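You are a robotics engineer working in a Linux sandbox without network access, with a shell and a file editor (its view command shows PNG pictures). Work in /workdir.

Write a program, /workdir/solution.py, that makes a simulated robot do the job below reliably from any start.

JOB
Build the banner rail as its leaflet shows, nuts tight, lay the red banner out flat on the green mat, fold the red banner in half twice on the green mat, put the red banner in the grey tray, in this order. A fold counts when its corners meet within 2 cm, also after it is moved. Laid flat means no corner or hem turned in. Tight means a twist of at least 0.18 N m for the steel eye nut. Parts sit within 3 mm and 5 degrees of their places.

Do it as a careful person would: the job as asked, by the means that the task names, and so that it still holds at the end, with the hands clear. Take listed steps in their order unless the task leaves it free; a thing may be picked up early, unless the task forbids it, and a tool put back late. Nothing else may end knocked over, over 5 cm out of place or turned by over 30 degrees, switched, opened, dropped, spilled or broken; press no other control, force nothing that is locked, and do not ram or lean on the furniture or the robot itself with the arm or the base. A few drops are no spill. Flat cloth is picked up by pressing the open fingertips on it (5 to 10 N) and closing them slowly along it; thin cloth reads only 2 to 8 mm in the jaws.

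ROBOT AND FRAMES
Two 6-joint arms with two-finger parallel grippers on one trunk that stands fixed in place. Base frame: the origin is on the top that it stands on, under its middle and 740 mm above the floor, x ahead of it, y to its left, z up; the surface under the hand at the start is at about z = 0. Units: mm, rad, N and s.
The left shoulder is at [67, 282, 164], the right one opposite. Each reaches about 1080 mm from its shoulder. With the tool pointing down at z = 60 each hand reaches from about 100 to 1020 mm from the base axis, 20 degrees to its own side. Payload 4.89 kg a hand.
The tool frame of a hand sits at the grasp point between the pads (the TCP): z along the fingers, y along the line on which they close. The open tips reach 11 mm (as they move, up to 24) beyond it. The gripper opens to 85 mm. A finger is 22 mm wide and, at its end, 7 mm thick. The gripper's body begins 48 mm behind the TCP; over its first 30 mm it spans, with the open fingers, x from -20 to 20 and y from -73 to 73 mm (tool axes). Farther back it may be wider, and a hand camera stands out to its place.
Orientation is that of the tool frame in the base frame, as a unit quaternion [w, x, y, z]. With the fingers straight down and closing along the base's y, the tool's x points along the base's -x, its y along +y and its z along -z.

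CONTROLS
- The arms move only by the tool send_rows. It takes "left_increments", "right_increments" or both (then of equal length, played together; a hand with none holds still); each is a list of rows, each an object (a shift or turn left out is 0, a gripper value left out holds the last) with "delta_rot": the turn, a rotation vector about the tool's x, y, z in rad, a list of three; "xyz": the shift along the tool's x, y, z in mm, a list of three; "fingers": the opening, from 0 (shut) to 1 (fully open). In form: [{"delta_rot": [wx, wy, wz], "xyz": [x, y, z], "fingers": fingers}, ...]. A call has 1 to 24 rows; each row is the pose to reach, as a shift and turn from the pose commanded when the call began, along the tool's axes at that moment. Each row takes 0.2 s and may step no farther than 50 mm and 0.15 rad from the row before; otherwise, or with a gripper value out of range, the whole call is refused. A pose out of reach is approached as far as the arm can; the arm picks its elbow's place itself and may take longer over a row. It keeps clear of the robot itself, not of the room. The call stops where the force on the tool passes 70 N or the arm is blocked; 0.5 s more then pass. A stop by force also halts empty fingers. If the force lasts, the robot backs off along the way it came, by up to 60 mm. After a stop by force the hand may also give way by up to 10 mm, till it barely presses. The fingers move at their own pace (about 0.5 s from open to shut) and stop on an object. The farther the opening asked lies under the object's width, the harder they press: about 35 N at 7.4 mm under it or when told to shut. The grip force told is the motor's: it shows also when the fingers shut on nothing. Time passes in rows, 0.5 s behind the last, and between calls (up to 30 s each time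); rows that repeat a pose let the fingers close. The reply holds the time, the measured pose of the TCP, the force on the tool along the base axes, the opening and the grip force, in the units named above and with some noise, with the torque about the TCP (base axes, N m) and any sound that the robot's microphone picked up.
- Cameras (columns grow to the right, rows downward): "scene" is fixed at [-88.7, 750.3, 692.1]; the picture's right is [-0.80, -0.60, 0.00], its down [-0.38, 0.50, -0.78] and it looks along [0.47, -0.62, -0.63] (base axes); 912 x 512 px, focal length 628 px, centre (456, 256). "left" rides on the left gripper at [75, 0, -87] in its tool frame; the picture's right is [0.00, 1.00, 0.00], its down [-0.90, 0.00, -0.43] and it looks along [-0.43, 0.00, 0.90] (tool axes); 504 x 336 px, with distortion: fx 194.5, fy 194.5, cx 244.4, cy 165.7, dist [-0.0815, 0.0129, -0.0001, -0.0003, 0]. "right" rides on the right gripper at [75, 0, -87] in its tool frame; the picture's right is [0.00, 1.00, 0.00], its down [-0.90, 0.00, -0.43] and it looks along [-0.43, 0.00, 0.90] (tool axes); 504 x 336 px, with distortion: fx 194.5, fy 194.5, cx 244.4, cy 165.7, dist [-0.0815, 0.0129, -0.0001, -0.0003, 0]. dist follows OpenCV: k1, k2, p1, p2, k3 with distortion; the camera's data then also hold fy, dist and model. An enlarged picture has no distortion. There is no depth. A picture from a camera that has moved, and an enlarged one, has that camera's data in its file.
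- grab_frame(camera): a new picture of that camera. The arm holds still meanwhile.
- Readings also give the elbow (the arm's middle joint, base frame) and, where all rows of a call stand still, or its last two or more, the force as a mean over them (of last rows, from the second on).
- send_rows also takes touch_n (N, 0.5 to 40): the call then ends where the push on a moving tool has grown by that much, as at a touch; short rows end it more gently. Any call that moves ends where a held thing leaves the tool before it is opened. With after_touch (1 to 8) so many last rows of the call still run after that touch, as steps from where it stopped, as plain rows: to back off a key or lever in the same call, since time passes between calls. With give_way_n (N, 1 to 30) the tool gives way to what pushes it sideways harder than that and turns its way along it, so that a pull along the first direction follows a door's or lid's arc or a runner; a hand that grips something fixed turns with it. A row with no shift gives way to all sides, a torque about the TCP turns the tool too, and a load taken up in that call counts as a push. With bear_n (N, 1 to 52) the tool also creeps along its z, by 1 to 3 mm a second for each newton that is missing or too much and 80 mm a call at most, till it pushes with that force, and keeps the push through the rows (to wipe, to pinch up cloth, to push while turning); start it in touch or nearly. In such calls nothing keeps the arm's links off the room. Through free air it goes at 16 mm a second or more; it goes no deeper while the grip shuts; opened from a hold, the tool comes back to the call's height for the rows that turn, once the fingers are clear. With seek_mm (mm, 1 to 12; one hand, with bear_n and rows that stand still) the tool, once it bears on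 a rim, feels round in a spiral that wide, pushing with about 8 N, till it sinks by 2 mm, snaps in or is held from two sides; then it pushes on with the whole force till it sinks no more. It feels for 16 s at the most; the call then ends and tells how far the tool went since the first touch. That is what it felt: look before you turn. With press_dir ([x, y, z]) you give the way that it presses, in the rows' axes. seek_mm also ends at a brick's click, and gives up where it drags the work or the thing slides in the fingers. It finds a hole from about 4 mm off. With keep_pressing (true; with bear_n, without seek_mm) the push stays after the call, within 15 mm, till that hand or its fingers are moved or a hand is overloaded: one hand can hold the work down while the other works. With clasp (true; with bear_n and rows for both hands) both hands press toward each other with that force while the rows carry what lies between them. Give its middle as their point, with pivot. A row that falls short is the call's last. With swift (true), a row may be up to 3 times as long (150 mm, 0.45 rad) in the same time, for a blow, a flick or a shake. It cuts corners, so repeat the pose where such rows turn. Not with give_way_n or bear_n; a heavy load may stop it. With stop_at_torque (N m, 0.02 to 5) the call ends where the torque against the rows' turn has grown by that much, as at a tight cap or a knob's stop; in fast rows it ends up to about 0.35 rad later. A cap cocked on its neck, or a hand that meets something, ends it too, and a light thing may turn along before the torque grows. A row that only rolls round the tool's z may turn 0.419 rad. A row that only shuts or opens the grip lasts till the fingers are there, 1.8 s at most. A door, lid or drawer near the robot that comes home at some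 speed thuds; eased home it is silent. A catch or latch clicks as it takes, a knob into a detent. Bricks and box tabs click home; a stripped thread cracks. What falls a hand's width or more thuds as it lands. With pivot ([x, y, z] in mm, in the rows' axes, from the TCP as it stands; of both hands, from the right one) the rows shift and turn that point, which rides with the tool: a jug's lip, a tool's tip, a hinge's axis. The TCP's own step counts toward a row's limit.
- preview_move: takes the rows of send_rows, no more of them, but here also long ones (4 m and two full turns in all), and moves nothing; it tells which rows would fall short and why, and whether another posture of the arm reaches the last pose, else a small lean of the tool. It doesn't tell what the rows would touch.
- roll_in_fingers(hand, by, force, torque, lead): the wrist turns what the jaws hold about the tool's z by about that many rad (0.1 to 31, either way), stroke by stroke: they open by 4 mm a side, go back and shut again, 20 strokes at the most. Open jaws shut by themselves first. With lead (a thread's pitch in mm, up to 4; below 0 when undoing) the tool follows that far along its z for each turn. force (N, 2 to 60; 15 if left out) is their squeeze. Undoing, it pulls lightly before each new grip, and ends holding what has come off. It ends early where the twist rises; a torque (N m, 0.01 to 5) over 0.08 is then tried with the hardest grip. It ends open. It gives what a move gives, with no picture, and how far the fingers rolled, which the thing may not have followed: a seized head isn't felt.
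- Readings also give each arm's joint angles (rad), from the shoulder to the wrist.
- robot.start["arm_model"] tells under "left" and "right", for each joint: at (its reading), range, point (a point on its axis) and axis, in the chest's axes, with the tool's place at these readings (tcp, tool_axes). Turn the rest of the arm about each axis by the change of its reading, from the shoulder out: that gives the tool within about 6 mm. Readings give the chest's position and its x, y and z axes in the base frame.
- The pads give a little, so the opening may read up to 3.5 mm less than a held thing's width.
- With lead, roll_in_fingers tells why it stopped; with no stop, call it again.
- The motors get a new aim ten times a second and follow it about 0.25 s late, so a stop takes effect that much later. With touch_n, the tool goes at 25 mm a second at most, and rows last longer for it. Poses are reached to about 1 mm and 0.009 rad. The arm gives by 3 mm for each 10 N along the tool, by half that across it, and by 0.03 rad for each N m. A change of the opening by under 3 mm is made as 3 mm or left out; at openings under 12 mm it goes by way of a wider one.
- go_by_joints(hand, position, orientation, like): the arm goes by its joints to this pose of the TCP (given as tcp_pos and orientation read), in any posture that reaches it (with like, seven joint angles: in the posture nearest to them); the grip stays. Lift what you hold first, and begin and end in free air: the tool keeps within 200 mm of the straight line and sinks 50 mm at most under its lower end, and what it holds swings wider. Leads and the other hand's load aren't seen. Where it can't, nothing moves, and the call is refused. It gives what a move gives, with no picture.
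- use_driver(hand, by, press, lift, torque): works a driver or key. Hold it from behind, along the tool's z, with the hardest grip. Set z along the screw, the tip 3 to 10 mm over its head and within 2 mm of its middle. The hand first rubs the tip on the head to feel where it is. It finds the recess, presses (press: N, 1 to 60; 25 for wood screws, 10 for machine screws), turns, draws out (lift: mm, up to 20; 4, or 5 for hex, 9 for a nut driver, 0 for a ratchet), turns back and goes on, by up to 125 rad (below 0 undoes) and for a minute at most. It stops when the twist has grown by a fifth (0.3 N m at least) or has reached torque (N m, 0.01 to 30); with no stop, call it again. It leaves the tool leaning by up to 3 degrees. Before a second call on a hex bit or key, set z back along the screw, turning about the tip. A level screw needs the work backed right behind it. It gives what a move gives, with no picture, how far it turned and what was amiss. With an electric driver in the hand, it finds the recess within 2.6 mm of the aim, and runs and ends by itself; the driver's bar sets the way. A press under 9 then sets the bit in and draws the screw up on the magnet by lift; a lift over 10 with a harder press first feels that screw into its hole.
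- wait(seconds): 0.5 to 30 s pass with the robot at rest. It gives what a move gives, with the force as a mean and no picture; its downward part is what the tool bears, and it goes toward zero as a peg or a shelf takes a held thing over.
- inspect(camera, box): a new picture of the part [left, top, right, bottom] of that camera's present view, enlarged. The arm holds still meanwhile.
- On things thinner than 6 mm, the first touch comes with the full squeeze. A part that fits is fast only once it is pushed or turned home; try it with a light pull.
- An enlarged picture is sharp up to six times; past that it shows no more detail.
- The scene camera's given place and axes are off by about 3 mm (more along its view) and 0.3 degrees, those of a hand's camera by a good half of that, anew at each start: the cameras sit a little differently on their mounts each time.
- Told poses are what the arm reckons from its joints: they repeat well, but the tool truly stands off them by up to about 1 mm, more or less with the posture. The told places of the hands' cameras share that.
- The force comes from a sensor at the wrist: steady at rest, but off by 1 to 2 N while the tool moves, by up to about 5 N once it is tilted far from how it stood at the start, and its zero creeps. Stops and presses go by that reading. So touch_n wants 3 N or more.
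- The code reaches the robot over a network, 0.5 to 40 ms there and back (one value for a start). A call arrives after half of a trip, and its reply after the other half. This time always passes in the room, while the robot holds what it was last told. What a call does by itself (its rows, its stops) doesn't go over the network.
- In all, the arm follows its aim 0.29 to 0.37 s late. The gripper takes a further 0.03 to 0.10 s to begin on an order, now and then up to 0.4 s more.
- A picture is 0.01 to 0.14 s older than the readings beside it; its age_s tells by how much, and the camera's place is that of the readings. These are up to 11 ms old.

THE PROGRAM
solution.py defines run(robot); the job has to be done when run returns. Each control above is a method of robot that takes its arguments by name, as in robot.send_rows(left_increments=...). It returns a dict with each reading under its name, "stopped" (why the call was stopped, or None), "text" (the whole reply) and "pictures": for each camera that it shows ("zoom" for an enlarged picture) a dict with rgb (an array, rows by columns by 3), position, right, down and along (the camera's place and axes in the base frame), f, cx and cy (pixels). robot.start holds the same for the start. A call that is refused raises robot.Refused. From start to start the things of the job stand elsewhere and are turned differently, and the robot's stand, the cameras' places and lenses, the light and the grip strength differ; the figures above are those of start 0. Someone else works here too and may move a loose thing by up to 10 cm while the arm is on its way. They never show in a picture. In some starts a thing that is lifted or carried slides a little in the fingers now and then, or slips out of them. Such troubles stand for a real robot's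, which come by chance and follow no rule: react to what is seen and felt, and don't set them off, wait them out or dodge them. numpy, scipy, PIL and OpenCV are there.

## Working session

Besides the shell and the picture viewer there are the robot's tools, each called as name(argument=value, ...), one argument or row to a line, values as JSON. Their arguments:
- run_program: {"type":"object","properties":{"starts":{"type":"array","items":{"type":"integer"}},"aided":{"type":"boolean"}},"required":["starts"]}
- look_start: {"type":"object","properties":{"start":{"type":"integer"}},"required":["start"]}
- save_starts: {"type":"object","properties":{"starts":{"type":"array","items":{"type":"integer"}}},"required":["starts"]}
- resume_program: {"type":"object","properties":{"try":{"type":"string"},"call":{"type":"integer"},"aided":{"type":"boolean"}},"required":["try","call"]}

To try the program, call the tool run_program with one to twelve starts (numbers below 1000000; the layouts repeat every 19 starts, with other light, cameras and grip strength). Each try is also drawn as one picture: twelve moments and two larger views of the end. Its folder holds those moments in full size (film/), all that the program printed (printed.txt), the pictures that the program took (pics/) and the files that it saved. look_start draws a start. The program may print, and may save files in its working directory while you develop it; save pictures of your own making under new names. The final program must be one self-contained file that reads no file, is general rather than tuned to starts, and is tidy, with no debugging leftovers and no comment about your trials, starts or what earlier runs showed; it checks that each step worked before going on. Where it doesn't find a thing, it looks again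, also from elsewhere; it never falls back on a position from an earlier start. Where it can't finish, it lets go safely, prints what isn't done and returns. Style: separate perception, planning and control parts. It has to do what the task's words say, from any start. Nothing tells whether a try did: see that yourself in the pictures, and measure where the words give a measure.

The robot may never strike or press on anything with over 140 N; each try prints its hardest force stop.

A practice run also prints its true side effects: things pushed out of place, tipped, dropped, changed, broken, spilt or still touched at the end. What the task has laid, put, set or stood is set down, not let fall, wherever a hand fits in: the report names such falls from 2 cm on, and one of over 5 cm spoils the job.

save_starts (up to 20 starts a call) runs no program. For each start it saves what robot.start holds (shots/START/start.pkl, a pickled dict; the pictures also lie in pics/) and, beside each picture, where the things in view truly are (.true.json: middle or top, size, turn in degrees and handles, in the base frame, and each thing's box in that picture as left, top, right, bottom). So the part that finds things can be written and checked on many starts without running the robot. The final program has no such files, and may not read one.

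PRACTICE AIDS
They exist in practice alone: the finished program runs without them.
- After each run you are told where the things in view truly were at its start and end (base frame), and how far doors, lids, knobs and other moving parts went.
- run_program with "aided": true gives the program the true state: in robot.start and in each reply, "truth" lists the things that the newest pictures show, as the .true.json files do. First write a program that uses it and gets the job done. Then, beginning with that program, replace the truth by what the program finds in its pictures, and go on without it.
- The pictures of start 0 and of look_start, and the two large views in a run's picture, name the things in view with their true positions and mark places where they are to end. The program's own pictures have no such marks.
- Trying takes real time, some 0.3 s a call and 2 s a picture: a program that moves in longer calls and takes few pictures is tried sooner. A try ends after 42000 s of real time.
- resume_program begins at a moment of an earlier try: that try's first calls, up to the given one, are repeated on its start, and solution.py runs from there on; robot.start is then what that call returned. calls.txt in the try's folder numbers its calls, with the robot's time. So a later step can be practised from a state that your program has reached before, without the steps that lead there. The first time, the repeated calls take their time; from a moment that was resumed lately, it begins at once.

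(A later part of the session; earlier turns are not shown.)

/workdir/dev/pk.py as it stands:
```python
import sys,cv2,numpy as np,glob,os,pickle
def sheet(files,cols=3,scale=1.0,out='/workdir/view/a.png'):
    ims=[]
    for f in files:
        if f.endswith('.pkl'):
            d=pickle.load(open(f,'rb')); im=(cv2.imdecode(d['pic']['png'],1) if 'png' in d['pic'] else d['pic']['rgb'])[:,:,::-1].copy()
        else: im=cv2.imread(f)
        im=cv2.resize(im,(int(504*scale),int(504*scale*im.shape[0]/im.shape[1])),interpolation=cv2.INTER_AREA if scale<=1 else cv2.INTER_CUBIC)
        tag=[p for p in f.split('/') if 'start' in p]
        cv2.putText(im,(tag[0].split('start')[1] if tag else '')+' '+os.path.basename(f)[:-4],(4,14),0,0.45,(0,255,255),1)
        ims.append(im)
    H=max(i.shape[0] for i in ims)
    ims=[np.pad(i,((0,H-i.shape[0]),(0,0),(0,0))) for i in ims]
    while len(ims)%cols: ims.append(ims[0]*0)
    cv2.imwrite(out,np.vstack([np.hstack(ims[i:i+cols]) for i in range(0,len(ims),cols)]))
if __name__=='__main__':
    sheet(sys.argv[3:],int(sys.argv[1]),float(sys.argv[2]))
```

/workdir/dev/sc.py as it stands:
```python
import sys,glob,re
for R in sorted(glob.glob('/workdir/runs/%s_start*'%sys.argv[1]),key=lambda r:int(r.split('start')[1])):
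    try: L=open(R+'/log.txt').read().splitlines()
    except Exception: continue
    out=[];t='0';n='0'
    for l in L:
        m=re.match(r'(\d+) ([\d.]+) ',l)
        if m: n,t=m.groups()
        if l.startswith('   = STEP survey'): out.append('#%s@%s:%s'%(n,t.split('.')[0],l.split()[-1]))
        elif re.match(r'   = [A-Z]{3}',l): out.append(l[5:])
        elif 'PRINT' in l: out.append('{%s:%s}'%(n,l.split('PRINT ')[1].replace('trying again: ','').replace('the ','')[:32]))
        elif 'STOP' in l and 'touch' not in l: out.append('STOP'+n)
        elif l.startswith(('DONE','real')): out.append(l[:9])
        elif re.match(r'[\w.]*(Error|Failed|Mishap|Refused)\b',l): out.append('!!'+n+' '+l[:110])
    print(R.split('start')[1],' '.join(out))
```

run_program(
  starts=[229,231,240,241,242,243,245,228,233,238,246,232],
  aided=true,
)

```text
start 229: the program ran to its end; ended at 235 s after 150 calls; force stops 0; side effects: none; picture: runs/055_start229/film.png
truly, at the start (base frame, mm): black clamp strip middle [274.0, 326.0, 5.0], turned 2.0 degrees; white nylon spacer middle [480.0, 351.0, 5.0], turned 51.0 degrees; white nylon spacer middle [385.0, 391.0, 5.0], turned -67.0 degrees; steel eye nut middle [201.0, 441.0, 8.0], turned -91.0 degrees; steel eye nut middle [267.0, 393.0, 8.0], turned -107.0 degrees; red banner middle [366.0, -69.0, 24.0], its own corners [[283.0, -181.0, 4.0], [388.0, -138.0, 4.0], [530.0, -93.0, 4.0], [363.0, -4.0, 37.0]], 23% lying open; green mat top [372.0, -100.0, 3.0], turned -90.0 degrees; grey tray top [388.0, -535.0, 4.0], turned -96.0 degrees; banner rail leaflet middle [648.0, 215.0, 133.0], turned -91.0 degrees
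truly, at the end (base frame, mm): black clamp strip middle [274.0, 326.0, 5.0], turned 2.0 degrees; white nylon spacer middle [480.0, 351.0, 5.0], turned 51.0 degrees; white nylon spacer middle [385.0, 391.0, 5.0], turned -67.0 degrees; steel eye nut middle [201.0, 441.0, 8.0], turned -91.0 degrees; steel eye nut middle [267.0, 393.0, 8.0], turned -107.0 degrees; red banner middle [297.0, -75.0, 12.0], its own corners [[203.0, -148.0, 12.0], [208.0, -119.0, 4.0], [207.0, -137.0, 5.0], [207.0, -136.0, 7.0]], 24% lying open; green mat top [372.0, -100.0, 3.0], turned -90.0 degrees; banner rail middle [372.0, 235.0, 29.0], turned 0.0 degrees; banner rail leaflet middle [648.0, 215.0, 133.0], turned -91.0 degrees; grey tray middle [388.0, -535.0, 18.0], turned -96.0 degrees

start 231: the program ran to its end; ended at 177 s after 99 calls; force stops 0; side effects: none; picture: runs/055_start231/film.png
truly, at the start (base frame, mm): black clamp strip middle [281.0, 273.0, 5.0], turned -8.0 degrees; white nylon spacer middle [319.0, 386.0, 5.0], turned -124.0 degrees; white nylon spacer middle [305.0, 342.0, 5.0], turned -88.0 degrees; steel eye nut middle [383.0, 407.0, 8.0], turned 104.0 degrees; steel eye nut middle [250.0, 381.0, 8.0], turned 20.0 degrees; red banner middle [312.0, -154.0, 25.0], its own corners [[256.0, -279.0, 4.0], [343.0, -218.0, 4.0], [473.0, -159.0, 4.0], [303.0, -81.0, 16.0]], 25% lying open; green mat top [322.0, -150.0, 3.0], turned -90.0 degrees; grey tray top [424.0, -590.0, 4.0], turned -95.0 degrees; banner rail leaflet middle [599.0, 197.0, 133.0], turned -90.0 degrees
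truly, at the end (base frame, mm): black clamp strip middle [281.0, 273.0, 5.0], turned -8.0 degrees; white nylon spacer middle [319.0, 386.0, 5.0], turned -124.0 degrees; white nylon spacer middle [305.0, 342.0, 5.0], turned -88.0 degrees; steel eye nut middle [383.0, 407.0, 8.0], turned 104.0 degrees; steel eye nut middle [250.0, 381.0, 8.0], turned 20.0 degrees; red banner middle [437.0, -589.0, 16.0], its own corners [[544.0, -658.0, 13.0], [378.0, -644.0, 5.0], [542.0, -661.0, 5.0], [538.0, -666.0, 8.0]], 21% lying open; green mat top [322.0, -150.0, 3.0], turned -90.0 degrees; grey tray top [424.0, -590.0, 4.0], turned -95.0 degrees; banner rail middle [322.0, 185.0, 29.0], turned 0.0 degrees; grey tray middle [424.0, -590.0, 18.0], turned -95.0 degrees; banner rail leaflet middle [599.0, 197.0, 133.0], turned -90.0 degrees

start 240: the program ran to its end; ended at 178 s after 93 calls; force stops 0; side effects: none; picture: runs/055_start240/film.png
truly, at the start (base frame, mm): black clamp strip middle [364.0, 271.0, 5.0], turned -1.0 degrees; white nylon spacer middle [446.0, 372.0, 5.0], turned 63.0 degrees; white nylon spacer middle [176.0, 391.0, 5.0], turned -85.0 degrees; steel eye nut middle [37.0, 172.0, 8.0], turned -7.0 degrees; steel eye nut middle [375.0, 348.0, 8.0], turned 125.0 degrees; red banner middle [367.0, -94.0, 25.0], its own corners [[288.0, -198.0, 4.0], [391.0, -157.0, 4.0], [525.0, -120.0, 6.0], [369.0, -22.0, 29.0]], 23% lying open; green mat top [372.0, -150.0, 3.0], turned -90.0 degrees; grey tray top [401.0, -581.0, 4.0], turned -84.0 degrees; banner rail leaflet middle [644.0, 150.0, 133.0], turned -90.0 degrees; banner rail middle [372.0, 185.0, 29.0], turned 0.0 degrees
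truly, at the end (base frame, mm): black clamp strip middle [364.0, 271.0, 5.0], turned -1.0 degrees; white nylon spacer middle [446.0, 372.0, 5.0], turned 63.0 degrees; white nylon spacer middle [176.0, 391.0, 5.0], turned -85.0 degrees; steel eye nut middle [37.0, 172.0, 8.0], turned -7.0 degrees; steel eye nut middle [375.0, 348.0, 8.0], turned 125.0 degrees; red banner middle [429.0, -579.0, 9.0], its own corners [[536.0, -637.0, 10.0], [518.0, -658.0, 5.0], [526.0, -649.0, 7.0], [528.0, -643.0, 8.0]], 26% lying open; green mat top [372.0, -150.0, 3.0], turned -90.0 degrees; grey tray top [401.0, -581.0, 4.0], turned -84.0 degrees; banner rail middle [372.0, 185.0, 29.0], turned 0.0 degrees; grey tray middle [401.0, -581.0, 18.0], turned -84.0 degrees; banner rail leaflet middle [644.0, 150.0, 133.0], turned -90.0 degrees

start 241: the program ran to its end; ended at 170 s after 99 calls; force stops 0; side effects: none; picture: runs/055_start241/film.png
truly, at the start (base frame, mm): black clamp strip middle [297.0, 254.0, 5.0], turned 179.0 degrees; white nylon spacer middle [365.0, 319.0, 5.0], turned 155.0 degrees; steel eye nut middle [259.0, 411.0, 8.0], turned 128.0 degrees; steel eye nut middle [90.0, 282.0, 8.0], turned 79.0 degrees; red banner middle [314.0, -169.0, 24.0], its own corners [[216.0, -249.0, 4.0], [309.0, -219.0, 4.0], [466.0, -239.0, 4.0], [333.0, -106.0, 39.0]], 24% lying open; grey tray top [319.0, -582.0, 4.0], turned -82.0 degrees; banner rail leaflet middle [594.0, 150.0, 133.0], turned -90.0 degrees; banner rail middle [322.0, 185.0, 29.0], turned 0.0 degrees
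truly, at the end (base frame, mm): black clamp strip middle [297.0, 254.0, 5.0], turned 179.0 degrees; white nylon spacer middle [365.0, 319.0, 5.0], turned 155.0 degrees; steel eye nut middle [259.0, 411.0, 8.0], turned 128.0 degrees; steel eye nut middle [90.0, 282.0, 8.0], turned 79.0 degrees; red banner middle [346.0, -588.0, 9.0], its own corners [[455.0, -637.0, 11.0], [453.0, -647.0, 5.0], [454.0, -642.0, 9.0], [452.0, -642.0, 11.0]], 26% lying open; green mat top [322.0, -150.0, 3.0], turned -90.0 degrees; grey tray top [319.0, -582.0, 4.0], turned -82.0 degrees; banner rail middle [322.0, 185.0, 29.0], turned 0.0 degrees; grey tray middle [319.0, -582.0, 18.0], turned -82.0 degrees; banner rail leaflet middle [597.0, 152.0, 133.0], turned -90.0 degrees

start 242: the program ran to its end; ended at 236 s after 152 calls; force stops 0; side effects: banner is still touched; picture: runs/055_start242/film.png
truly, at the start (base frame, mm): black clamp strip middle [323.0, 244.0, 5.0], turned -1.0 degrees; white nylon spacer middle [51.0, 286.0, 5.0], turned 14.0 degrees; white nylon spacer middle [378.0, 402.0, 5.0], turned -44.0 degrees; steel eye nut middle [282.0, 403.0, 8.0], turned 101.0 degrees; steel eye nut middle [423.0, 355.0, 8.0], turned 171.0 degrees; red banner middle [326.0, -177.0, 23.0], its own corners [[211.0, -254.0, 4.0], [317.0, -257.0, 4.0], [479.0, -253.0, 4.0], [343.0, -102.0, 4.0]], 31% lying open; green mat top [322.0, -150.0, 3.0], turned -90.0 degrees; banner rail leaflet middle [594.0, 150.0, 133.0], turned -90.0 degrees
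truly, at the end (base frame, mm): black clamp strip middle [323.0, 244.0, 5.0], turned -1.0 degrees; white nylon spacer middle [51.0, 286.0, 5.0], turned 14.0 degrees; white nylon spacer middle [378.0, 402.0, 5.0], turned -44.0 degrees; steel eye nut middle [423.0, 355.0, 8.0], turned 171.0 degrees; red banner middle [357.0, -209.0, 26.0], its own corners [[284.0, -84.0, 20.0], [463.0, -20.0, 20.0], [349.0, -342.0, 17.0], [318.0, -398.0, 55.0]], 33% lying open; green mat top [322.0, -150.0, 3.0], turned -90.0 degrees; grey tray top [358.0, -594.0, 4.0], turned -96.0 degrees; grey tray middle [358.0, -594.0, 18.0], turned -96.0 degrees; banner rail leaflet middle [594.0, 150.0, 133.0], turned -90.0 degrees; banner rail middle [322.0, 185.0, 29.0], turned 0.0 degrees

start 243: the program ran to its end; ended at 180 s after 100 calls; force stops 0; side effects: none; picture: runs/055_start243/film.png
truly, at the start (base frame, mm): black clamp strip middle [300.0, 311.0, 5.0], turned 4.0 degrees; white nylon spacer middle [300.0, 430.0, 5.0], turned 51.0 degrees; white nylon spacer middle [260.0, 397.0, 5.0], turned -105.0 degrees; steel eye nut middle [381.0, 442.0, 8.0], turned -59.0 degrees; steel eye nut middle [477.0, 400.0, 8.0], turned 154.0 degrees; red banner middle [340.0, -57.0, 23.0], its own corners [[254.0, -171.0, 4.0], [360.0, -141.0, 4.0], [504.0, -59.0, 4.0], [342.0, 12.0, 29.0]], 24% lying open; green mat top [372.0, -100.0, 3.0], turned -90.0 degrees; grey tray top [465.0, -527.0, 4.0], turned -78.0 degrees; banner rail leaflet middle [644.0, 200.0, 133.0], turned -90.0 degrees
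truly, at the end (base frame, mm): black clamp strip middle [300.0, 311.0, 5.0], turned 4.0 degrees; white nylon spacer middle [300.0, 430.0, 5.0], turned 51.0 degrees; white nylon spacer middle [260.0, 397.0, 5.0], turned -105.0 degrees; steel eye nut middle [381.0, 442.0, 8.0], turned -59.0 degrees; steel eye nut middle [477.0, 400.0, 8.0], turned 154.0 degrees; red banner middle [495.0, -528.0, 9.0], its own corners [[612.0, -558.0, 10.0], [612.0, -564.0, 5.0], [615.0, -563.0, 8.0], [609.0, -563.0, 9.0]], 26% lying open; green mat top [372.0, -100.0, 3.0], turned -90.0 degrees; grey tray top [465.0, -527.0, 4.0], turned -78.0 degrees; banner rail middle [372.0, 235.0, 29.0], turned 0.0 degrees; grey tray middle [465.0, -527.0, 18.0], turned -78.0 degrees; banner rail leaflet middle [644.0, 200.0, 133.0], turned -90.0 degrees

start 245: the program ran to its end; ended at 237 s after 143 calls; force stops 4, the hardest at 96 N; side effects: banner is still touched; picture: runs/055_start245/film.png
truly, at the start (base frame, mm): black clamp strip middle [303.0, 340.0, 5.0], turned 4.0 degrees; white nylon spacer middle [214.0, 421.0, 5.0], turned 60.0 degrees; white nylon spacer middle [422.0, 392.0, 5.0], turned 169.0 degrees; steel eye nut middle [490.0, 322.0, 8.0], turned 15.0 degrees; steel eye nut middle [407.0, 451.0, 8.0], turned 106.0 degrees; red banner middle [354.0, -109.0, 25.0], its own corners [[235.0, -165.0, 4.0], [343.0, -169.0, 5.0], [484.0, -204.0, 4.0], [401.0, -43.0, 16.0]], 25% lying open; green mat top [372.0, -100.0, 3.0], turned -90.0 degrees; grey tray top [475.0, -522.0, 4.0], turned -70.0 degrees; banner rail leaflet middle [644.0, 200.0, 133.0], turned -90.0 degrees; banner rail middle [372.0, 235.0, 29.0], turned 0.0 degrees
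truly, at the end (base frame, mm): black clamp strip middle [303.0, 340.0, 5.0], turned 4.0 degrees; white nylon spacer middle [214.0, 421.0, 5.0], turned 60.0 degrees; white nylon spacer middle [422.0, 392.0, 5.0], turned 169.0 degrees; steel eye nut middle [490.0, 322.0, 8.0], turned 15.0 degrees; steel eye nut middle [407.0, 451.0, 8.0], turned 106.0 degrees; red banner middle [319.0, -75.0, 7.0], its own corners [[263.0, -184.0, 9.0], [257.0, -178.0, 4.0], [254.0, -178.0, 6.0], [252.0, -174.0, 7.0]], 26% lying open; green mat top [372.0, -100.0, 3.0], turned -90.0 degrees; banner rail middle [372.0, 235.0, 29.0], turned 0.0 degrees; grey tray middle [475.0, -522.0, 18.0], turned -70.0 degrees; banner rail leaflet middle [644.0, 200.0, 133.0], turned -90.0 degrees

start 228: the program ran to its end; ended at 169 s after 100 calls; force stops 0; side effects: none; picture: runs/055_start228/film.png
truly, at the start (base frame, mm): black clamp strip middle [348.0, 297.0, 5.0], turned 1.0 degrees; white nylon spacer middle [121.0, 293.0, 5.0], turned 81.0 degrees; white nylon spacer middle [368.0, 423.0, 5.0], turned 15.0 degrees; steel eye nut middle [274.0, 437.0, 8.0], turned 161.0 degrees; steel eye nut middle [389.0, 364.0, 8.0], turned 29.0 degrees; red banner middle [347.0, -36.0, 23.0], its own corners [[218.0, -102.0, 4.0], [331.0, -54.0, 4.0], [498.0, -105.0, 4.0], [369.0, 24.0, 39.0]], 24% lying open; green mat top [372.0, -100.0, 3.0], turned -90.0 degrees; banner rail leaflet middle [644.0, 200.0, 133.0], turned -90.0 degrees
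truly, at the end (base frame, mm): black clamp strip middle [348.0, 297.0, 5.0], turned 1.0 degrees; white nylon spacer middle [368.0, 423.0, 5.0], turned 15.0 degrees; steel eye nut middle [274.0, 437.0, 8.0], turned 161.0 degrees; steel eye nut middle [389.0, 364.0, 8.0], turned 29.0 degrees; red banner middle [354.0, -545.0, 10.0], its own corners [[449.0, -617.0, 9.0], [445.0, -622.0, 5.0], [445.0, -626.0, 7.0], [438.0, -627.0, 8.0]], 25% lying open; green mat top [372.0, -100.0, 3.0], turned -90.0 degrees; grey tray top [327.0, -535.0, 4.0], turned -103.0 degrees; banner rail middle [372.0, 235.0, 29.0], turned 0.0 degrees; grey tray middle [327.0, -535.0, 18.0], turned -103.0 degrees; banner rail leaflet middle [645.0, 201.0, 133.0], turned -90.0 degrees

start 233: the program ran to its end; ended at 227 s after 129 calls; force stops 0; side effects: none; picture: runs/055_start233/film.png
truly, at the start (base frame, mm): black clamp strip middle [384.0, 307.0, 5.0], turned 0.0 degrees; white nylon spacer middle [284.0, 445.0, 5.0], turned 137.0 degrees; white nylon spacer middle [442.0, 401.0, 5.0], turned 87.0 degrees; steel eye nut middle [171.0, 362.0, 8.0], turned -104.0 degrees; steel eye nut middle [281.0, 382.0, 8.0], turned -63.0 degrees; red banner middle [353.0, -125.0, 26.0], its own corners [[233.0, -179.0, 4.0], [344.0, -186.0, 4.0], [463.0, -228.0, 18.0], [305.0, -120.0, 53.0]], 21% lying open; green mat top [372.0, -100.0, 3.0], turned -90.0 degrees; banner rail leaflet middle [648.0, 210.0, 133.0], turned -90.0 degrees
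truly, at the end (base frame, mm): black clamp strip middle [384.0, 307.0, 5.0], turned 0.0 degrees; white nylon spacer middle [284.0, 445.0, 5.0], turned 137.0 degrees; white nylon spacer middle [442.0, 401.0, 5.0], turned 87.0 degrees; steel eye nut middle [171.0, 362.0, 8.0], turned -104.0 degrees; steel eye nut middle [281.0, 382.0, 8.0], turned -63.0 degrees; red banner middle [360.0, -543.0, 11.0], its own corners [[451.0, -615.0, 10.0], [457.0, -615.0, 9.0], [458.0, -616.0, 5.0], [458.0, -608.0, 12.0]], 24% lying open; green mat top [372.0, -100.0, 3.0], turned -90.0 degrees; grey tray top [332.0, -533.0, 4.0], turned -93.0 degrees; banner rail middle [372.0, 235.0, 29.0], turned 0.0 degrees; grey tray middle [332.0, -533.0, 18.0], turned -93.0 degrees; banner rail leaflet middle [648.0, 210.0, 133.0], turned -90.0 degrees

start 238: the program ran to its end; ended at 235 s after 146 calls; force stops 0; side effects: banner is still touched; picture: runs/055_start238/film.png
truly, at the start (base frame, mm): black clamp strip middle [373.0, 311.0, 5.0], turned -3.0 degrees; white nylon spacer middle [296.0, 388.0, 5.0], turned -124.0 degrees; white nylon spacer middle [523.0, 387.0, 5.0], turned 88.0 degrees; steel eye nut middle [79.0, 264.0, 8.0], turned -94.0 degrees; steel eye nut middle [383.0, 373.0, 8.0], turned -99.0 degrees; red banner middle [320.0, -47.0, 24.0], its own corners [[256.0, -169.0, 4.0], [353.0, -109.0, 8.0], [435.0, -65.0, 4.0], [280.0, 10.0, 51.0]], 22% lying open; green mat top [372.0, -100.0, 3.0], turned -90.0 degrees; grey tray top [331.0, -548.0, 4.0], turned -96.0 degrees; banner rail leaflet middle [646.0, 218.0, 133.0], turned -89.0 degrees; banner rail middle [372.0, 235.0, 29.0], turned 0.0 degrees
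truly, at the end (base frame, mm): black clamp strip middle [373.0, 311.0, 5.0], turned -3.0 degrees; white nylon spacer middle [296.0, 388.0, 5.0], turned -124.0 degrees; white nylon spacer middle [523.0, 387.0, 5.0], turned 88.0 degrees; steel eye nut middle [383.0, 373.0, 8.0], turned -99.0 degrees; red banner middle [181.0, -61.0, 190.0], its own corners [[170.0, -273.0, 62.0], [208.0, -241.0, 256.0], [216.0, 122.0, 279.0], [181.0, 142.0, 68.0]], 20% lying open; grey tray top [331.0, -548.0, 4.0], turned -96.0 degrees; banner rail middle [372.0, 235.0, 29.0], turned 0.0 degrees

start 246: the program ran to its end; ended at 238 s after 147 calls; force stops 0; side effects: banner is still touched; picture: runs/055_start246/film.png
truly, at the start (base frame, mm): black clamp strip middle [372.0, 307.0, 5.0], turned 0.0 degrees; white nylon spacer middle [177.0, 214.0, 5.0], turned -117.0 degrees; white nylon spacer middle [449.0, 355.0, 5.0], turned -151.0 degrees; steel eye nut middle [250.0, 361.0, 8.0], turned -32.0 degrees; steel eye nut middle [279.0, 450.0, 8.0], turned 72.0 degrees; red banner middle [447.0, -120.0, 23.0], its own corners [[352.0, -218.0, 4.0], [455.0, -201.0, 4.0], [529.0, -165.0, 4.0], [427.0, 11.0, 4.0]], 28% lying open; green mat top [372.0, -100.0, 3.0], turned -90.0 degrees; grey tray top [329.0, -503.0, 4.0], turned -95.0 degrees; banner rail leaflet middle [644.0, 200.0, 133.0], turned -90.0 degrees; banner rail middle [372.0, 235.0, 29.0], turned 0.0 degrees
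truly, at the end (base frame, mm): black clamp strip middle [372.0, 307.0, 5.0], turned 0.0 degrees; white nylon spacer middle [449.0, 355.0, 5.0], turned -151.0 degrees; steel eye nut middle [250.0, 361.0, 8.0], turned -32.0 degrees; steel eye nut middle [279.0, 450.0, 8.0], turned 72.0 degrees; red banner middle [340.0, -263.0, 126.0], its own corners [[480.0, -262.0, 21.0], [206.0, -266.0, 22.0], [199.0, -287.0, 28.0], [473.0, -270.0, 26.0]], 11% lying open; green mat top [372.0, -100.0, 3.0], turned -90.0 degrees; grey tray top [329.0, -503.0, 4.0], turned -95.0 degrees; grey tray middle [329.0, -503.0, 18.0], turned -95.0 degrees

start 232: the program ran to its end; ended at 236 s after 138 calls; force stops 0; side effects: none; picture: runs/055_start232/film.png
truly, at the start (base frame, mm): black clamp strip middle [284.0, 264.0, 5.0], turned 1.0 degrees; white nylon spacer middle [188.0, 314.0, 5.0], turned 52.0 degrees; white nylon spacer middle [377.0, 425.0, 5.0], turned -130.0 degrees; steel eye nut middle [263.0, 392.0, 8.0], turned 166.0 degrees; steel eye nut middle [450.0, 377.0, 8.0], turned 155.0 degrees; red banner middle [323.0, -114.0, 22.0], its own corners [[215.0, -198.0, 4.0], [311.0, -188.0, 4.0], [486.0, -181.0, 4.0], [342.0, -17.0, 4.0]], 33% lying open; green mat top [322.0, -150.0, 3.0], turned -90.0 degrees; grey tray top [346.0, -604.0, 4.0], turned -77.0 degrees; banner rail leaflet middle [600.0, 178.0, 133.0], turned -91.0 degrees; banner rail middle [322.0, 185.0, 29.0], turned 0.0 degrees
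truly, at the end (base frame, mm): black clamp strip middle [284.0, 264.0, 5.0], turned 1.0 degrees; white nylon spacer middle [188.0, 314.0, 5.0], turned 52.0 degrees; white nylon spacer middle [377.0, 425.0, 5.0], turned -130.0 degrees; steel eye nut middle [263.0, 392.0, 8.0], turned 166.0 degrees; steel eye nut middle [450.0, 377.0, 8.0], turned 155.0 degrees; red banner middle [227.0, -75.0, 7.0], its own corners [[156.0, -174.0, 8.0], [163.0, -180.0, 6.0], [162.0, -180.0, 4.0], [180.0, -169.0, 23.0]], 25% lying open; green mat top [322.0, -150.0, 3.0], turned -90.0 degrees; banner rail middle [322.0, 185.0, 29.0], turned 0.0 degrees; grey tray middle [346.0, -604.0, 18.0], turned -77.0 degrees; banner rail leaflet middle [600.0, 178.0, 133.0], turned -91.0 degrees
```

```bash
cd /workdir && python dev/sc.py 055
```

```text
228 #5@3:0.23/o0.24 COR OPP NXT0 #40@63:0.97/o0.96 WIP #51@81:0.97/o0.96 STR #58@89:0.99/o0.98 FLAT FOLD2 #79@132:0.27/S15 STOW WID4.8 END/S15 STOWED False !!97 SystemError: end real 1719
229 #5@4:0.23/o0.23 COR OPP NXT0 #40@64:0.97/o0.98 WIP #51@81:0.97/o0.98 STR #58@90:1.00/o1.00 FLAT FOLD2 #79@141:0.27/S13 STOW {91:right hand did not get all four } #95@168:0.26/S17 STOW {107:right hand did not get all four } #111@194:0.25/S22 STOW {123:right hand did not get all four } {126:left hand did not get where it w} {129:left hand did not get where it w} {132:left hand did not get where it w} {135:left hand did not get where it w} {138:left hand did not get where it w} {141:left hand did not get where it w} {144:left hand did not get where it w} {147:left hand did not get where it w} !!147 SystemError: dev time limit real 2043
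231 #5@4:0.25/o0.25 COR OPP NXT0 #39@62:0.97/o0.97 WIP #50@78:0.99/o0.98 STR #57@87:1.01/o1.00 FLAT FOLD2 #78@134:0.27/S12 STOW WID4.7 END/S167 STOWED False !!96 SystemError: end real 1840
232 #5@3:0.33/o0.33 COR OPP NONXT #32@49:0.37/o0.37 COR OPP NONXT #59@96:0.62/o0.60 COR OPP NXT0 #95@156:0.99/o0.97 WIP #106@174:1.00/o0.97 STR #113@182:1.02/o0.99 FLAT FOLD2 #134@232:0.27/S29 STOW !!138 SystemError: dev time limit real 2424
233 #5@3:0.21/o0.21 COR OPP NONXT #33@49:0.53/o0.52 COR OPP NXT0 #69@110:0.99/o0.98 WIP #80@128:0.99/o0.98 STR #87@136:1.01/o0.99 FLAT FOLD2 #108@184:0.26/S15 STOW WID5.7 END/S11 STOWED False !!126 SystemError: end real 2471
238 #5@3:0.21/o0.22 COR OPP NONXT #37@52:0.56/o0.56 COR OPP NXT0 #73@112:0.48/o0.48 COR OPP NONXT #104@162:0.64/o0.64 COR OPP NXT0 #138@223:0.97/o0.97 !!146 SystemError: dev time limit real 2570
240 #5@3:0.22/o0.23 COR OPP NXT0 #40@63:0.98/o0.98 WIP #51@82:0.99/o0.98 FLAT FOLD2 #72@134:0.27/S10 STOW WID4.8 END/S28 STOWED True !!90 SystemError: end real 1879
241 #5@3:0.23/o0.24 COR OPP NXT0 #39@60:0.98/o0.97 WIP #50@77:0.99/o0.97 STR #57@86:1.01/o1.00 FLAT FOLD2 #78@132:0.27/S12 STOW WID4.4 END/S12 STOWED True !!96 SystemError: end real 1760
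242 #5@4:0.32/o0.31 COR OPP NXT0 #40@63:0.93/o0.91 HEM+1 #52@85:0.94/o0.90 WIP #63@104:0.96/o0.92 STR #70@112:0.95/o0.91 STR #77@121:0.93/o0.90 STR #84@129:0.93/o0.90 STR #91@138:0.93/o0.90 HEM-1 #103@158:0.89/o0.86 COR OPP NONXT #141@218:0.56/o0.55 COR !!152 SystemError: dev time limit real 2137
243 #5@3:0.24/o0.24 COR OPP NXT0 #40@65:0.98/o0.97 WIP #51@82:0.99/o0.98 STR #58@91:1.01/o0.99 FLAT FOLD2 #79@141:0.27/S9 STOW WID4.4 END/S8 STOWED True !!97 SystemError: end real 1867
245 #5@5:0.24/o0.25 COR OPP NXT0 #40@67:0.99/o0.98 WIP #51@84:1.00/o0.98 STOP56 STR #58@93:1.00/o0.98 STOP63 STR #65@101:1.00/o0.98 STOP70 STR #72@110:1.00/o0.98 STOP77 STR #79@118:1.01/o0.99 HEM+1 #91@139:0.94/o0.93 HEM-1 #104@162:1.02/o1.00 WIP #115@180:1.02/o1.00 FLAT FOLD2 #136@228:0.27/S15 STOW !!143 SystemError: dev time limit real 2073
246 #8@6:0.28/o0.28 COR OPP NONXT #37@54:0.63/o0.60 COR OPP NXT0 #74@117:0.49/o0.47 COR OPP NXT0 #109@177:0.91/o0.89 HEM+1 #122@199:0.99/o0.97 WIP #133@217:1.00/o0.98 STR #140@226:1.02/o1.00 FLAT !!147 SystemError: dev time limit real 2260
```

```bash
cd /workdir; for s in 229 231 240; do echo "== $s"; awk '/= FOLD2/{f=1} f' runs/055_start$s/log.txt | grep -v "pic\|STEP" | awk '/C survey/{g=1} g' | cut -c1-175 | sed 's/ open .*top/ top/; s/T-\?0\.[0-9]* j[-0-9.]* //g' | head -36; done
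```

```text
== 229
   C survey (256,-185,9) (257,-180,4) (254,-180,6) (248,-175,6) top 24.0
   = sheet sides (220.0,141.5,218.6,141.5) gaps (3.1,3.5,3.5,2.9) dents (2.5,2.2,3.0,1.7) skew 2 (381.4,41.6) (240.2,32.8) (251.1,-185.5) (392.4,-178.1)
   = STOW
81 143.7 look_over<find_tray  l(399.4,339.0,280.5) F(0.2,-0.9,-0.3) w44.4 r(424.1,-531.9,340.8) F(-0.2,-0.2,0.0) w44.4 
83 146.0 arch<stow  l(352.8,-60.1,91.7) F(0.8,-1.0,-0.5) w85.1 r(416.1,-282.0,126.0) F(1.9,-2.0,1.7) w85.1 
   C v (256,-185,9) (257,-180,4) (254,-180,6) (248,-175,6) top 24.0
85 148.1 arch<stow  l(353.0,-80.8,24.6) F(0.8,-0.8,-0.3) w85.1 r(355.3,-205.5,39.7) F(2.0,-2.7,2.1) w44.4 
   C v (256,-185,9) (257,-180,4) (254,-180,6) (248,-175,6) top 24.0
86 150.0 press<arch bear_n=7 l(353.0,-83.7,17.4) F(-0.1,-0.1,3.6) w85.6 
   C v (256,-185,9) (257,-180,4) (254,-180,6) (248,-175,6) top 23.0
87 152.4 arch<stow  l(332.2,-81.9,27.9) F(2.6,-1.0,4.2) w40.5 
   C v (261,-185,9) (263,-179,4) (259,-180,6) (253,-175,6) top 40.0
88 156.0 clamp<stow  r(275.7,-163.5,39.2) F(2.0,-2.4,0.9) w44.4 
   C v (233,-152,15) (233,-137,4) (234,-148,5) (232,-142,7) top 41.0
89 158.4 clamp<stow  r(283.1,-172.0,29.7) F(1.7,-1.9,2.7) w3.3 
   C v (238,-162,11) (236,-145,4) (238,-155,6) (236,-150,7) top 41.0
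90 159.9 clamp<stow  l(331.8,-81.6,115.4) F(0.8,-0.9,-1.2) w56.3 
   C v (238,-162,8) (236,-145,4) (238,-155,6) (236,-150,7) top 41.0
91 162.5 clamp<stow  r(278.1,-215.9,119.2) F(2.0,-2.4,1.2) w44.0 
   C v (238,-175,9) (234,-159,4) (236,-167,6) (233,-165,7) top 25.0
   PRINT trying again: the right hand did not get all four layers
92 163.6 recover<do  l(331.8,-81.6,115.3) F(0.9,-0.9,-1.1) w44.4 r(278.2,-215.9,119.0) F(2.0,-2.1,0.9) w44.0 
   C v (238,-175,9) (234,-159,4) (236,-167,6) (233,-165,7) top 25.0
93 164.4 recover<do  l(331.3,-81.7,129.7) F(0.6,-1.2,-1.1) w44.4 r(278.6,-216.5,129.6) F(2.1,-2.2,0.9) w44.0 
   C v (238,-175,9) (234,-159,4) (236,-167,6) (233,-165,7) top 25.0
94 166.7 look_over<survey  l(397.9,339.3,278.6) F(0.1,-1.5,-0.2) w44.4 r(310.0,-291.1,254.0) F(-0.4,0.0,-0.2) w44.0 
95 168.2 look_over<survey  l(397.9,339.7,279.5) F(0.2,-1.2,0.0) w44.4 r(349.5,-100.1,369.4) F(-0.3,-0.1,-0.4) w44.0 
   C survey (238,-175,9) (234,-159,4) (236,-167,6) (233,-165,7) top 25.0
   = sheet sides (224.2,143.9,214.6,129.8) gaps (3.6,3.0,1.5,4.9) dents (2.6,1.2,3.0,1.2) skew 2 (391.4,32.5) (247.6,38.9) (236.6,-175.4) (365.6,-190.1)
   = STOW
97 170.2 look_over<find_tray  l(398.1,339.2,279.5) F(0.2,-1.1,0.0) w44.4 r(423.3,-535.9,339.4) F(-0.1,0.2,0.1) w44.0 
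99 172.3 arch<stow  l(345.7,-67.4,92.5) F(0.4,-1.5,-0.1) w85.1 r(370.8,-296.5,125.1) F(2.6,-2.8,1.2) w84.7 
   C v (238,-175,9) (234,-159,4) (236,-167,6) (233,-165,7) top 25.0
101 174.4 arch<stow  l(342.9,-87.9,24.7) F(0.7,-1.1,0.0) w85.1 r(323.7,-211.5,39.1) F(2.6,-3.1,1.3) w44.0 
   C v (238,-175,9) (234,-159,4) (236,-167,6) (233,-165,7) top 25.0
102 176.3 press<arch bear_n=7 l(342.2,-90.4,18.2) F(0.5,-0.1,3.6) w85.6 
== 231
   C survey (201,-177,15) (199,-176,4) (197,-175,6) (193,-169,10) top 21.0
   = sheet sides (222.6,142.9,221.0,140.1) gaps (2.8,3.0,3.1,3.9) dents (1.5,1.4,3.0,1.2) skew 0 (336.1,48.5) (193.2,46.9) (196.0,-174.1) (336.1,-174.1)
   = STOW
80 137.0 look_over<find_tray  l(353.5,291.5,280.3) F(0.0,-0.6,-0.3) w44.5 r(459.6,-587.9,339.2) F(0.4,0.7,-0.1) w44.5 
82 139.2 arch<stow  l(302.9,-54.1,92.0) F(0.0,-0.2,0.5) w85.0 r(353.9,-279.1,125.5) F(1.5,-0.7,-2.1) w85.0 
   C v (201,-177,15) (199,-176,4) (197,-175,6) (193,-169,10) top 21.0
84 141.2 arch<stow  l(302.1,-74.6,25.1) F(-0.1,0.5,0.7) w85.0 r(297.6,-199.2,39.3) F(0.8,-0.9,-2.8) w44.1 
   C v (201,-177,15) (199,-176,4) (197,-175,6) (193,-169,10) top 21.0
85 143.1 press<arch bear_n=7 l(302.4,-78.4,17.0) F(-0.2,0.6,2.5) w85.0 
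   C v (201,-178,15) (199,-176,4) (197,-175,6) (193,-169,10) top 21.0
86 145.7 arch<stow  l(282.0,-74.9,27.9) F(1.5,1.9,7.7) w41.3 
   C v (205,-178,14) (203,-176,4) (201,-176,6) (197,-170,10) top 38.0
87 149.2 clamp<stow  r(221.8,-151.9,39.1) F(1.6,-0.7,-2.6) w44.1 
   C v (185,-148,26) (188,-134,4) (185,-141,17) (182,-135,20) top 41.0
88 156.1 clamp<stow  r(229.1,-162.1,29.7) F(0.6,-0.6,-1.8) w4.7 
   C v (189,-152,17) (193,-141,5) (189,-144,10) (190,-143,13) top 43.0
89 157.6 clamp<stow  l(280.2,-74.6,115.0) F(-0.3,-0.2,-0.2) w56.2 
   C v (189,-153,15) (193,-141,5) (189,-144,10) (190,-143,13) top 40.0
   = WID4.7
90 159.6 stow<step  l(353.4,291.1,279.3) F(-0.2,-0.4,0.1) w44.1 
   C v (189,-152,15) (193,-141,5) (189,-144,10) (190,-143,13) top 40.0
91 163.3 carry<stow  r(274.3,19.6,294.2) F(0.0,0.7,-3.4) w4.7 
   C v (233,27,281) (227,35,114) (228,16,272) (228,26,272) top 297.0
92 167.7 stow<step  r(363.9,-610.6,294.2) F(-1.2,1.1,-1.1) w4.7 
   C v (352,-652,284) (353,-660,107) (354,-655,273) (349,-656,276) top 295.0
   = tray [box (420.4,-586.3) -4.3 (322.0,222.0)]
94 172.4 carry<stow  r(529.5,-620.1,44.3) F(-2.2,0.8,-0.1) w4.7 
   C v (515,-662,36) (378,-644,5) (528,-664,21) (519,-667,29) top 45.0
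95 174.9 stow<step  r(557.3,-622.7,134.6) F(-1.2,0.8,-1.6) w37.8 
   C v (544,-658,13) (378,-644,5) (542,-661,5) (538,-666,8) top 36.0
96 176.9 look_over<survey  l(353.5,291.0,279.3) F(-0.4,-0.4,0.0) w44.1 r(470.8,-586.5,300.0) F(0.4,0.1,-0.3) w44.1 
   C tray (544,-658,13) (378,-644,5) (542,-661,5) (538,-666,8) top 36.0
   = END/S167
   = sheet sides (297.8,157.9,182.5,141.1) gaps (8.6,0.9,5.6,1.3) dents (5.7,35.8,10.7,3.3) skew 136 (629.0,-667.2) (515.2,-557.8) (344.1,-494.1) (333.0,-634.7)
   = STOWED False
Traceback (most recent call last):
== 240
   C survey (251,-178,7) (252,-175,4) (249,-176,6) (245,-170,7) top 21.0
   = sheet sides (223.6,142.0,219.8,142.4) gaps (2.2,2.5,2.9,4.0) dents (1.9,1.8,1.4,1.5) skew 1 (387.3,48.6) (245.4,44.9) (248.8,-174.9) (391.2,-175.0)
   = STOW
74 136.1 look_over<find_tray  l(402.5,291.0,280.1) F(-0.3,-0.8,-0.1) w44.5 r(440.1,-578.9,339.9) F(0.3,-0.3,0.2) w44.5 
76 138.3 arch<stow  l(358.2,-56.0,93.1) F(-0.4,-0.3,0.2) w85.1 r(409.4,-279.6,125.9) F(-0.6,-0.8,-0.5) w85.1 
   C v (251,-178,7) (252,-175,4) (249,-176,6) (245,-170,7) top 21.0
78 140.4 arch<stow  l(356.7,-76.6,25.2) F(-0.2,-0.2,0.5) w85.1 r(352.0,-199.9,39.8) F(-0.6,-0.9,-0.1) w44.5 
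   C v (251,-178,7) (252,-175,4) (249,-176,6) (245,-170,7) top 21.0
79 142.3 press<arch bear_n=7 l(356.3,-79.7,17.4) F(-0.8,0.6,3.5) w85.8 
   C v (251,-178,7) (252,-175,4) (249,-176,6) (245,-170,7) top 21.0
80 145.2 arch<stow  l(336.5,-76.1,28.2) F(-0.5,0.4,5.7) w41.3 
   C v (254,-179,7) (256,-176,4) (253,-177,6) (249,-171,7) top 37.0
81 149.0 clamp<stow  r(274.2,-153.1,39.8) F(-0.4,-0.7,0.3) w44.5 
   C v (235,-156,24) (237,-127,4) (231,-138,6) (233,-146,26) top 46.0
82 156.1 clamp<stow  r(280.9,-163.1,29.5) F(-0.5,-0.7,1.0) w4.8 
   C v (238,-157,11) (236,-121,4) (232,-138,6) (238,-144,6) top 46.0
83 157.6 clamp<stow  l(335.3,-75.7,116.0) F(-0.8,-0.3,-0.8) w56.3 
   C v (238,-157,11) (236,-121,4) (232,-139,6) (238,-144,7) top 44.0
   = WID4.8
84 159.7 stow<step  l(401.3,290.7,279.2) F(0.0,-0.8,-0.1) w44.5 
   C v (238,-157,11) (236,-121,4) (232,-139,6) (238,-144,7) top 44.0
85 163.4 carry<stow  r(327.6,18.3,294.4) F(-0.4,-0.2,-0.8) w4.8 
   C v (282,22,283) (279,-17,256) (276,1,267) (277,21,270) top 300.0
86 167.9 stow<step  r(348.3,-613.3,294.3) F(0.5,1.7,-0.2) w4.5 
   C v (347,-661,284) (376,-664,255) (361,-665,267) (345,-664,273) top 300.0
   = tray [box (400.3,-580.7) 6.0 (322.0,222.0)]
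88 172.8 carry<stow  r(513.6,-595.3,44.3) F(-0.2,1.2,0.7) w4.8 
   C v (507,-643,37) (519,-652,5) (525,-643,15) (504,-645,24) top 51.0
89 175.2 stow<step  r(541.6,-592.2,134.3) F(0.6,1.4,0.2) w37.8 
   C v (536,-637,10) (518,-658,5) (526,-649,7) (528,-643,8) top 32.0
90 177.6 look_over<survey  l(401.7,290.7,279.2) F(-0.3,-0.4,-0.3) w44.5 r(449.9,-580.9,300.1) F(0.1,-0.2,0.0) w43.5 
   C tray (536,-637,10) (518,-658,5) (526,-649,7) (528,-643,8) top 32.0
   = END/S28
   = sheet sides (222.6,133.0,221.8,137.9) gaps (11.3,3.0,1.8,2.5) dents (3.5,2.1,6.3,1.3) skew 2 (535.6,-652.4) (546.6,-519.8) (325.6,-500.8) (313.5,-638.3)
   = STOWED True
Traceback (most recent call last):
```

```bash
cd /workdir && ls runs/055_start229/x_* runs/055_start231/x_* runs/055_start240/x_*; python dev/pk.py 4 0.75 runs/055_start229/x_*arch* runs/055_start231/x_* runs/055_start240/x_* runs/055_start243/x_* $(for s in 228 233 240 243 231; do ls runs/055_start$s/*survey.pkl | tail -1; done)
```

```text
runs/055_start229/x_087_arch_right.png
runs/055_start229/x_103_arch_right.png
runs/055_start229/x_119_arch_right.png
runs/055_start231/x_086_arch_right.png
runs/055_start231/x_089_clamped_right.png
runs/055_start240/x_080_arch_right.png
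runs/055_start240/x_083_clamped_right.png
```

View /workdir/view/a.png

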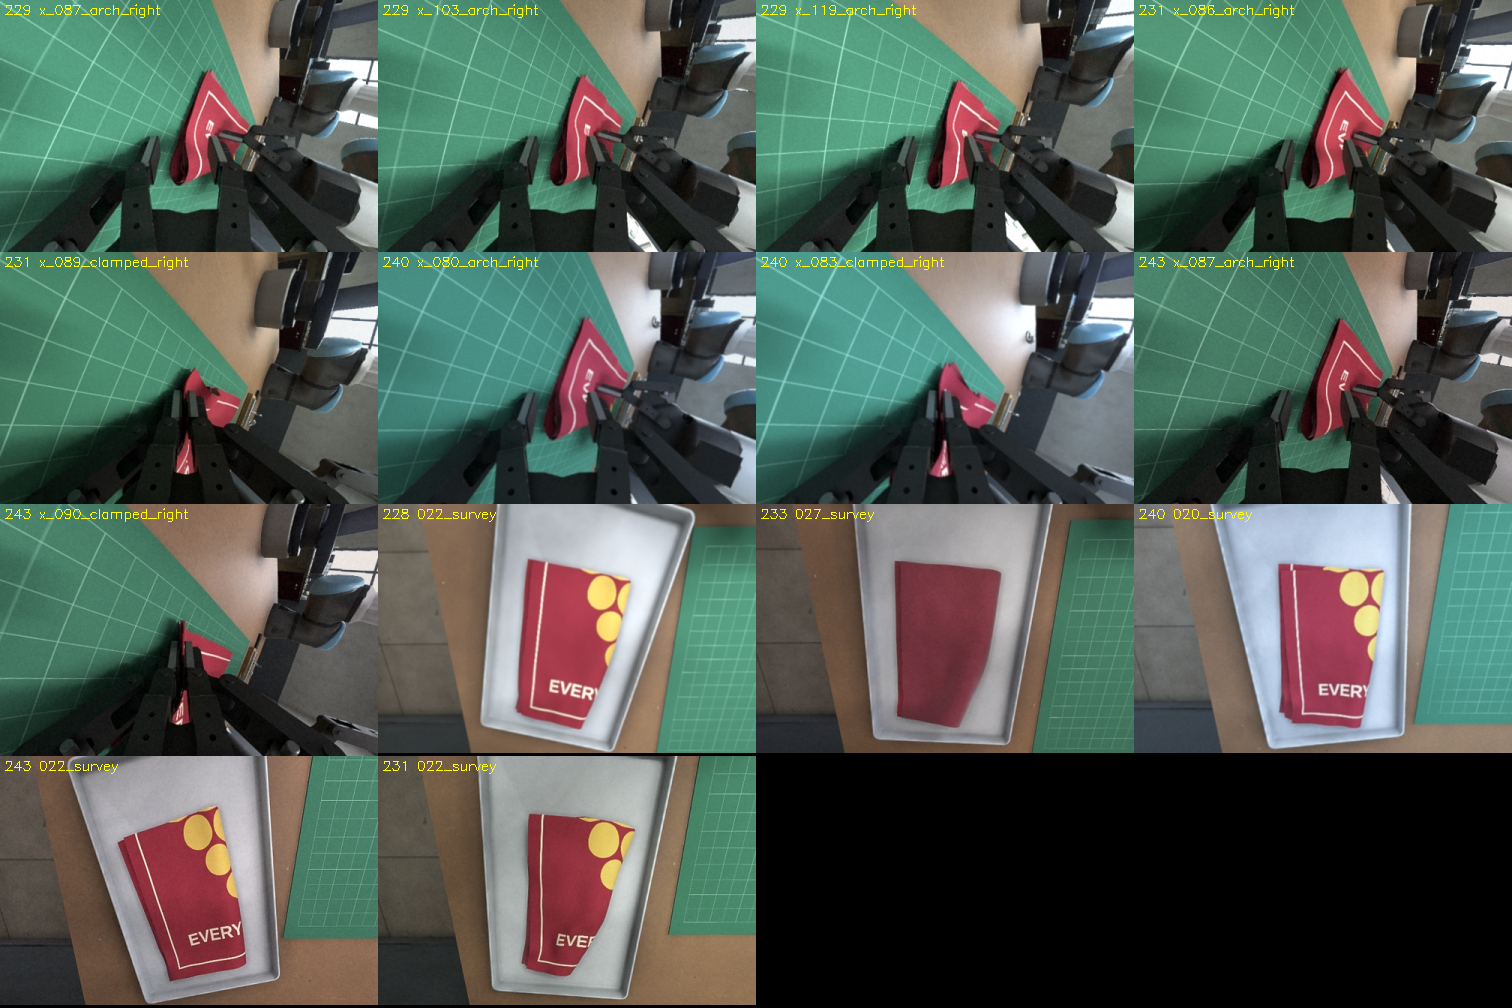

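```bash
cd /workdir && for s in 228 233 241 243; do echo "== $s"; awk '/= STOW$/{f=1} f' runs/055_start$s/log.txt | grep  "C v\|arch<\|clamp<\|sheet" | cut -c1-175 | sed 's/ open .*top/ top/; s/T-\?0\.[0-9]* j[-0-9.]* //g' | sed -n '7,12p;$p'; done; python - <<'E'
import cv2,glob,numpy as np
fs=sorted(glob.glob('runs/055_start*/x_*arch*'))+glob.glob('runs/054*/x_*arch_right*')
ims=[]
for f in fs:
    im=cv2.imread(f)[80:270,190:380]; im=cv2.resize(np.rot90(im).copy(),None,fx=2,fy=2,interpolation=cv2.INTER_CUBIC)
    im=np.clip((im/255.)**0.7*255,0,255).astype(np.uint8)
    cv2.putText(im,f[5:23],(4,16),0,0.5,(0,255,255),1); ims.append(im)
while len(ims)%4: ims.append(ims[0]*0)
cv2.imwrite('view/a.png',np.vstack([np.hstack(ims[i:i+4]) for i in range(0,len(ims),4)]))
E
```

```text
== 228
   C v (262,-182,9) (255,-175,4) (254,-175,6) (249,-173,6) top 38.0
88 146.3 clamp<stow  r(274.8,-156.5,39.2) F(0.8,-0.9,-0.4) w44.4 
   C v (254,-172,25) (258,-168,7) (249,-167,15) (245,-166,15) top 43.0
89 149.1 clamp<stow  r(282.8,-165.5,30.8) F(-0.8,0.0,5.6) w4.8 
   C v (258,-178,27) (257,-168,15) (253,-170,16) (249,-170,15) top 43.0
90 150.5 clamp<stow  l(331.7,-73.6,117.7) F(-0.1,-1.0,0.5) w56.8 
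   = sheet sides (216.2,114.5,228.0,146.5) gaps (4.5,2.8,3.1,2.4) dents (2.8,1.8,6.6,1.4) skew 7 (446.6,-624.7) (476.2,-514.1) (259.3,-443.9) (233.6,-588.1)
== 233
   C v (211,-173,7) (211,-177,6) (216,-177,4) (220,-184,7) top 36.0
117 198.9 clamp<stow  r(234.9,-158.4,39.7) F(0.5,-2.0,-0.9) w43.5 
   C v (192,-151,10) (191,-155,9) (195,-155,4) (200,-164,14) top 41.0
118 206.0 clamp<stow  r(241.8,-168.5,30.0) F(0.0,-1.4,-0.5) w5.7 
   C v (195,-157,9) (195,-160,8) (196,-158,4) (202,-168,15) top 42.0
119 207.4 clamp<stow  l(297.0,-79.7,115.7) F(0.2,-0.8,-0.2) w55.9 
   = sheet sides (212.4,111.0,231.1,146.7) gaps (0.8,2.6,3.2,1.8) dents (2.9,10.3,9.8,1.4) skew 2 (457.6,-611.3) (482.0,-503.1) (256.6,-451.9) (245.6,-598.2)
== 241
   C v (199,-179,10) (192,-174,4) (191,-173,6) (189,-171,6) top 36.0
87 146.7 clamp<stow  r(220.0,-155.1,39.4) F(-0.2,-0.2,0.0) w44.0 
   C v (180,-165,15) (177,-157,4) (177,-159,6) (175,-157,7) top 40.0
88 149.1 clamp<stow  r(227.3,-164.7,30.2) F(-1.2,0.9,1.4) w4.4 
   C v (180,-166,13) (178,-158,4) (177,-160,6) (177,-159,7) top 43.0
89 150.5 clamp<stow  l(281.5,-76.7,119.0) F(0.2,-0.5,0.7) w56.2 
   = sheet sides (215.4,130.5,221.8,137.9) gaps (4.5,3.2,2.7,2.1) dents (2.0,3.2,4.6,1.7) skew 1 (458.6,-638.3) (451.0,-508.0) (229.6,-521.5) (244.1,-658.7)
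== 243
   C v (256,-182,8) (260,-179,4) (255,-181,6) (252,-175,7) top 37.0
88 156.3 clamp<stow  r(271.3,-157.9,39.6) F(0.5,1.8,0.3) w44.8 
   C v (241,-171,18) (246,-166,8) (242,-169,14) (240,-165,13) top 38.0
89 158.8 clamp<stow  r(278.1,-167.0,30.5) F(-1.3,3.1,5.1) w4.4 
   C v (244,-174,22) (247,-168,12) (245,-172,17) (244,-168,15) top 43.0
90 160.3 clamp<stow  l(335.3,-80.4,116.6) F(-1.0,0.2,0.1) w56.0 
   = sheet sides (214.9,131.3,225.7,140.3) gaps (0.4,5.3,3.8,4.4) dents (2.2,1.2,3.5,0.6) skew 13 (610.2,-561.3) (585.2,-432.4) (367.6,-492.4) (405.7,-627.4)
```

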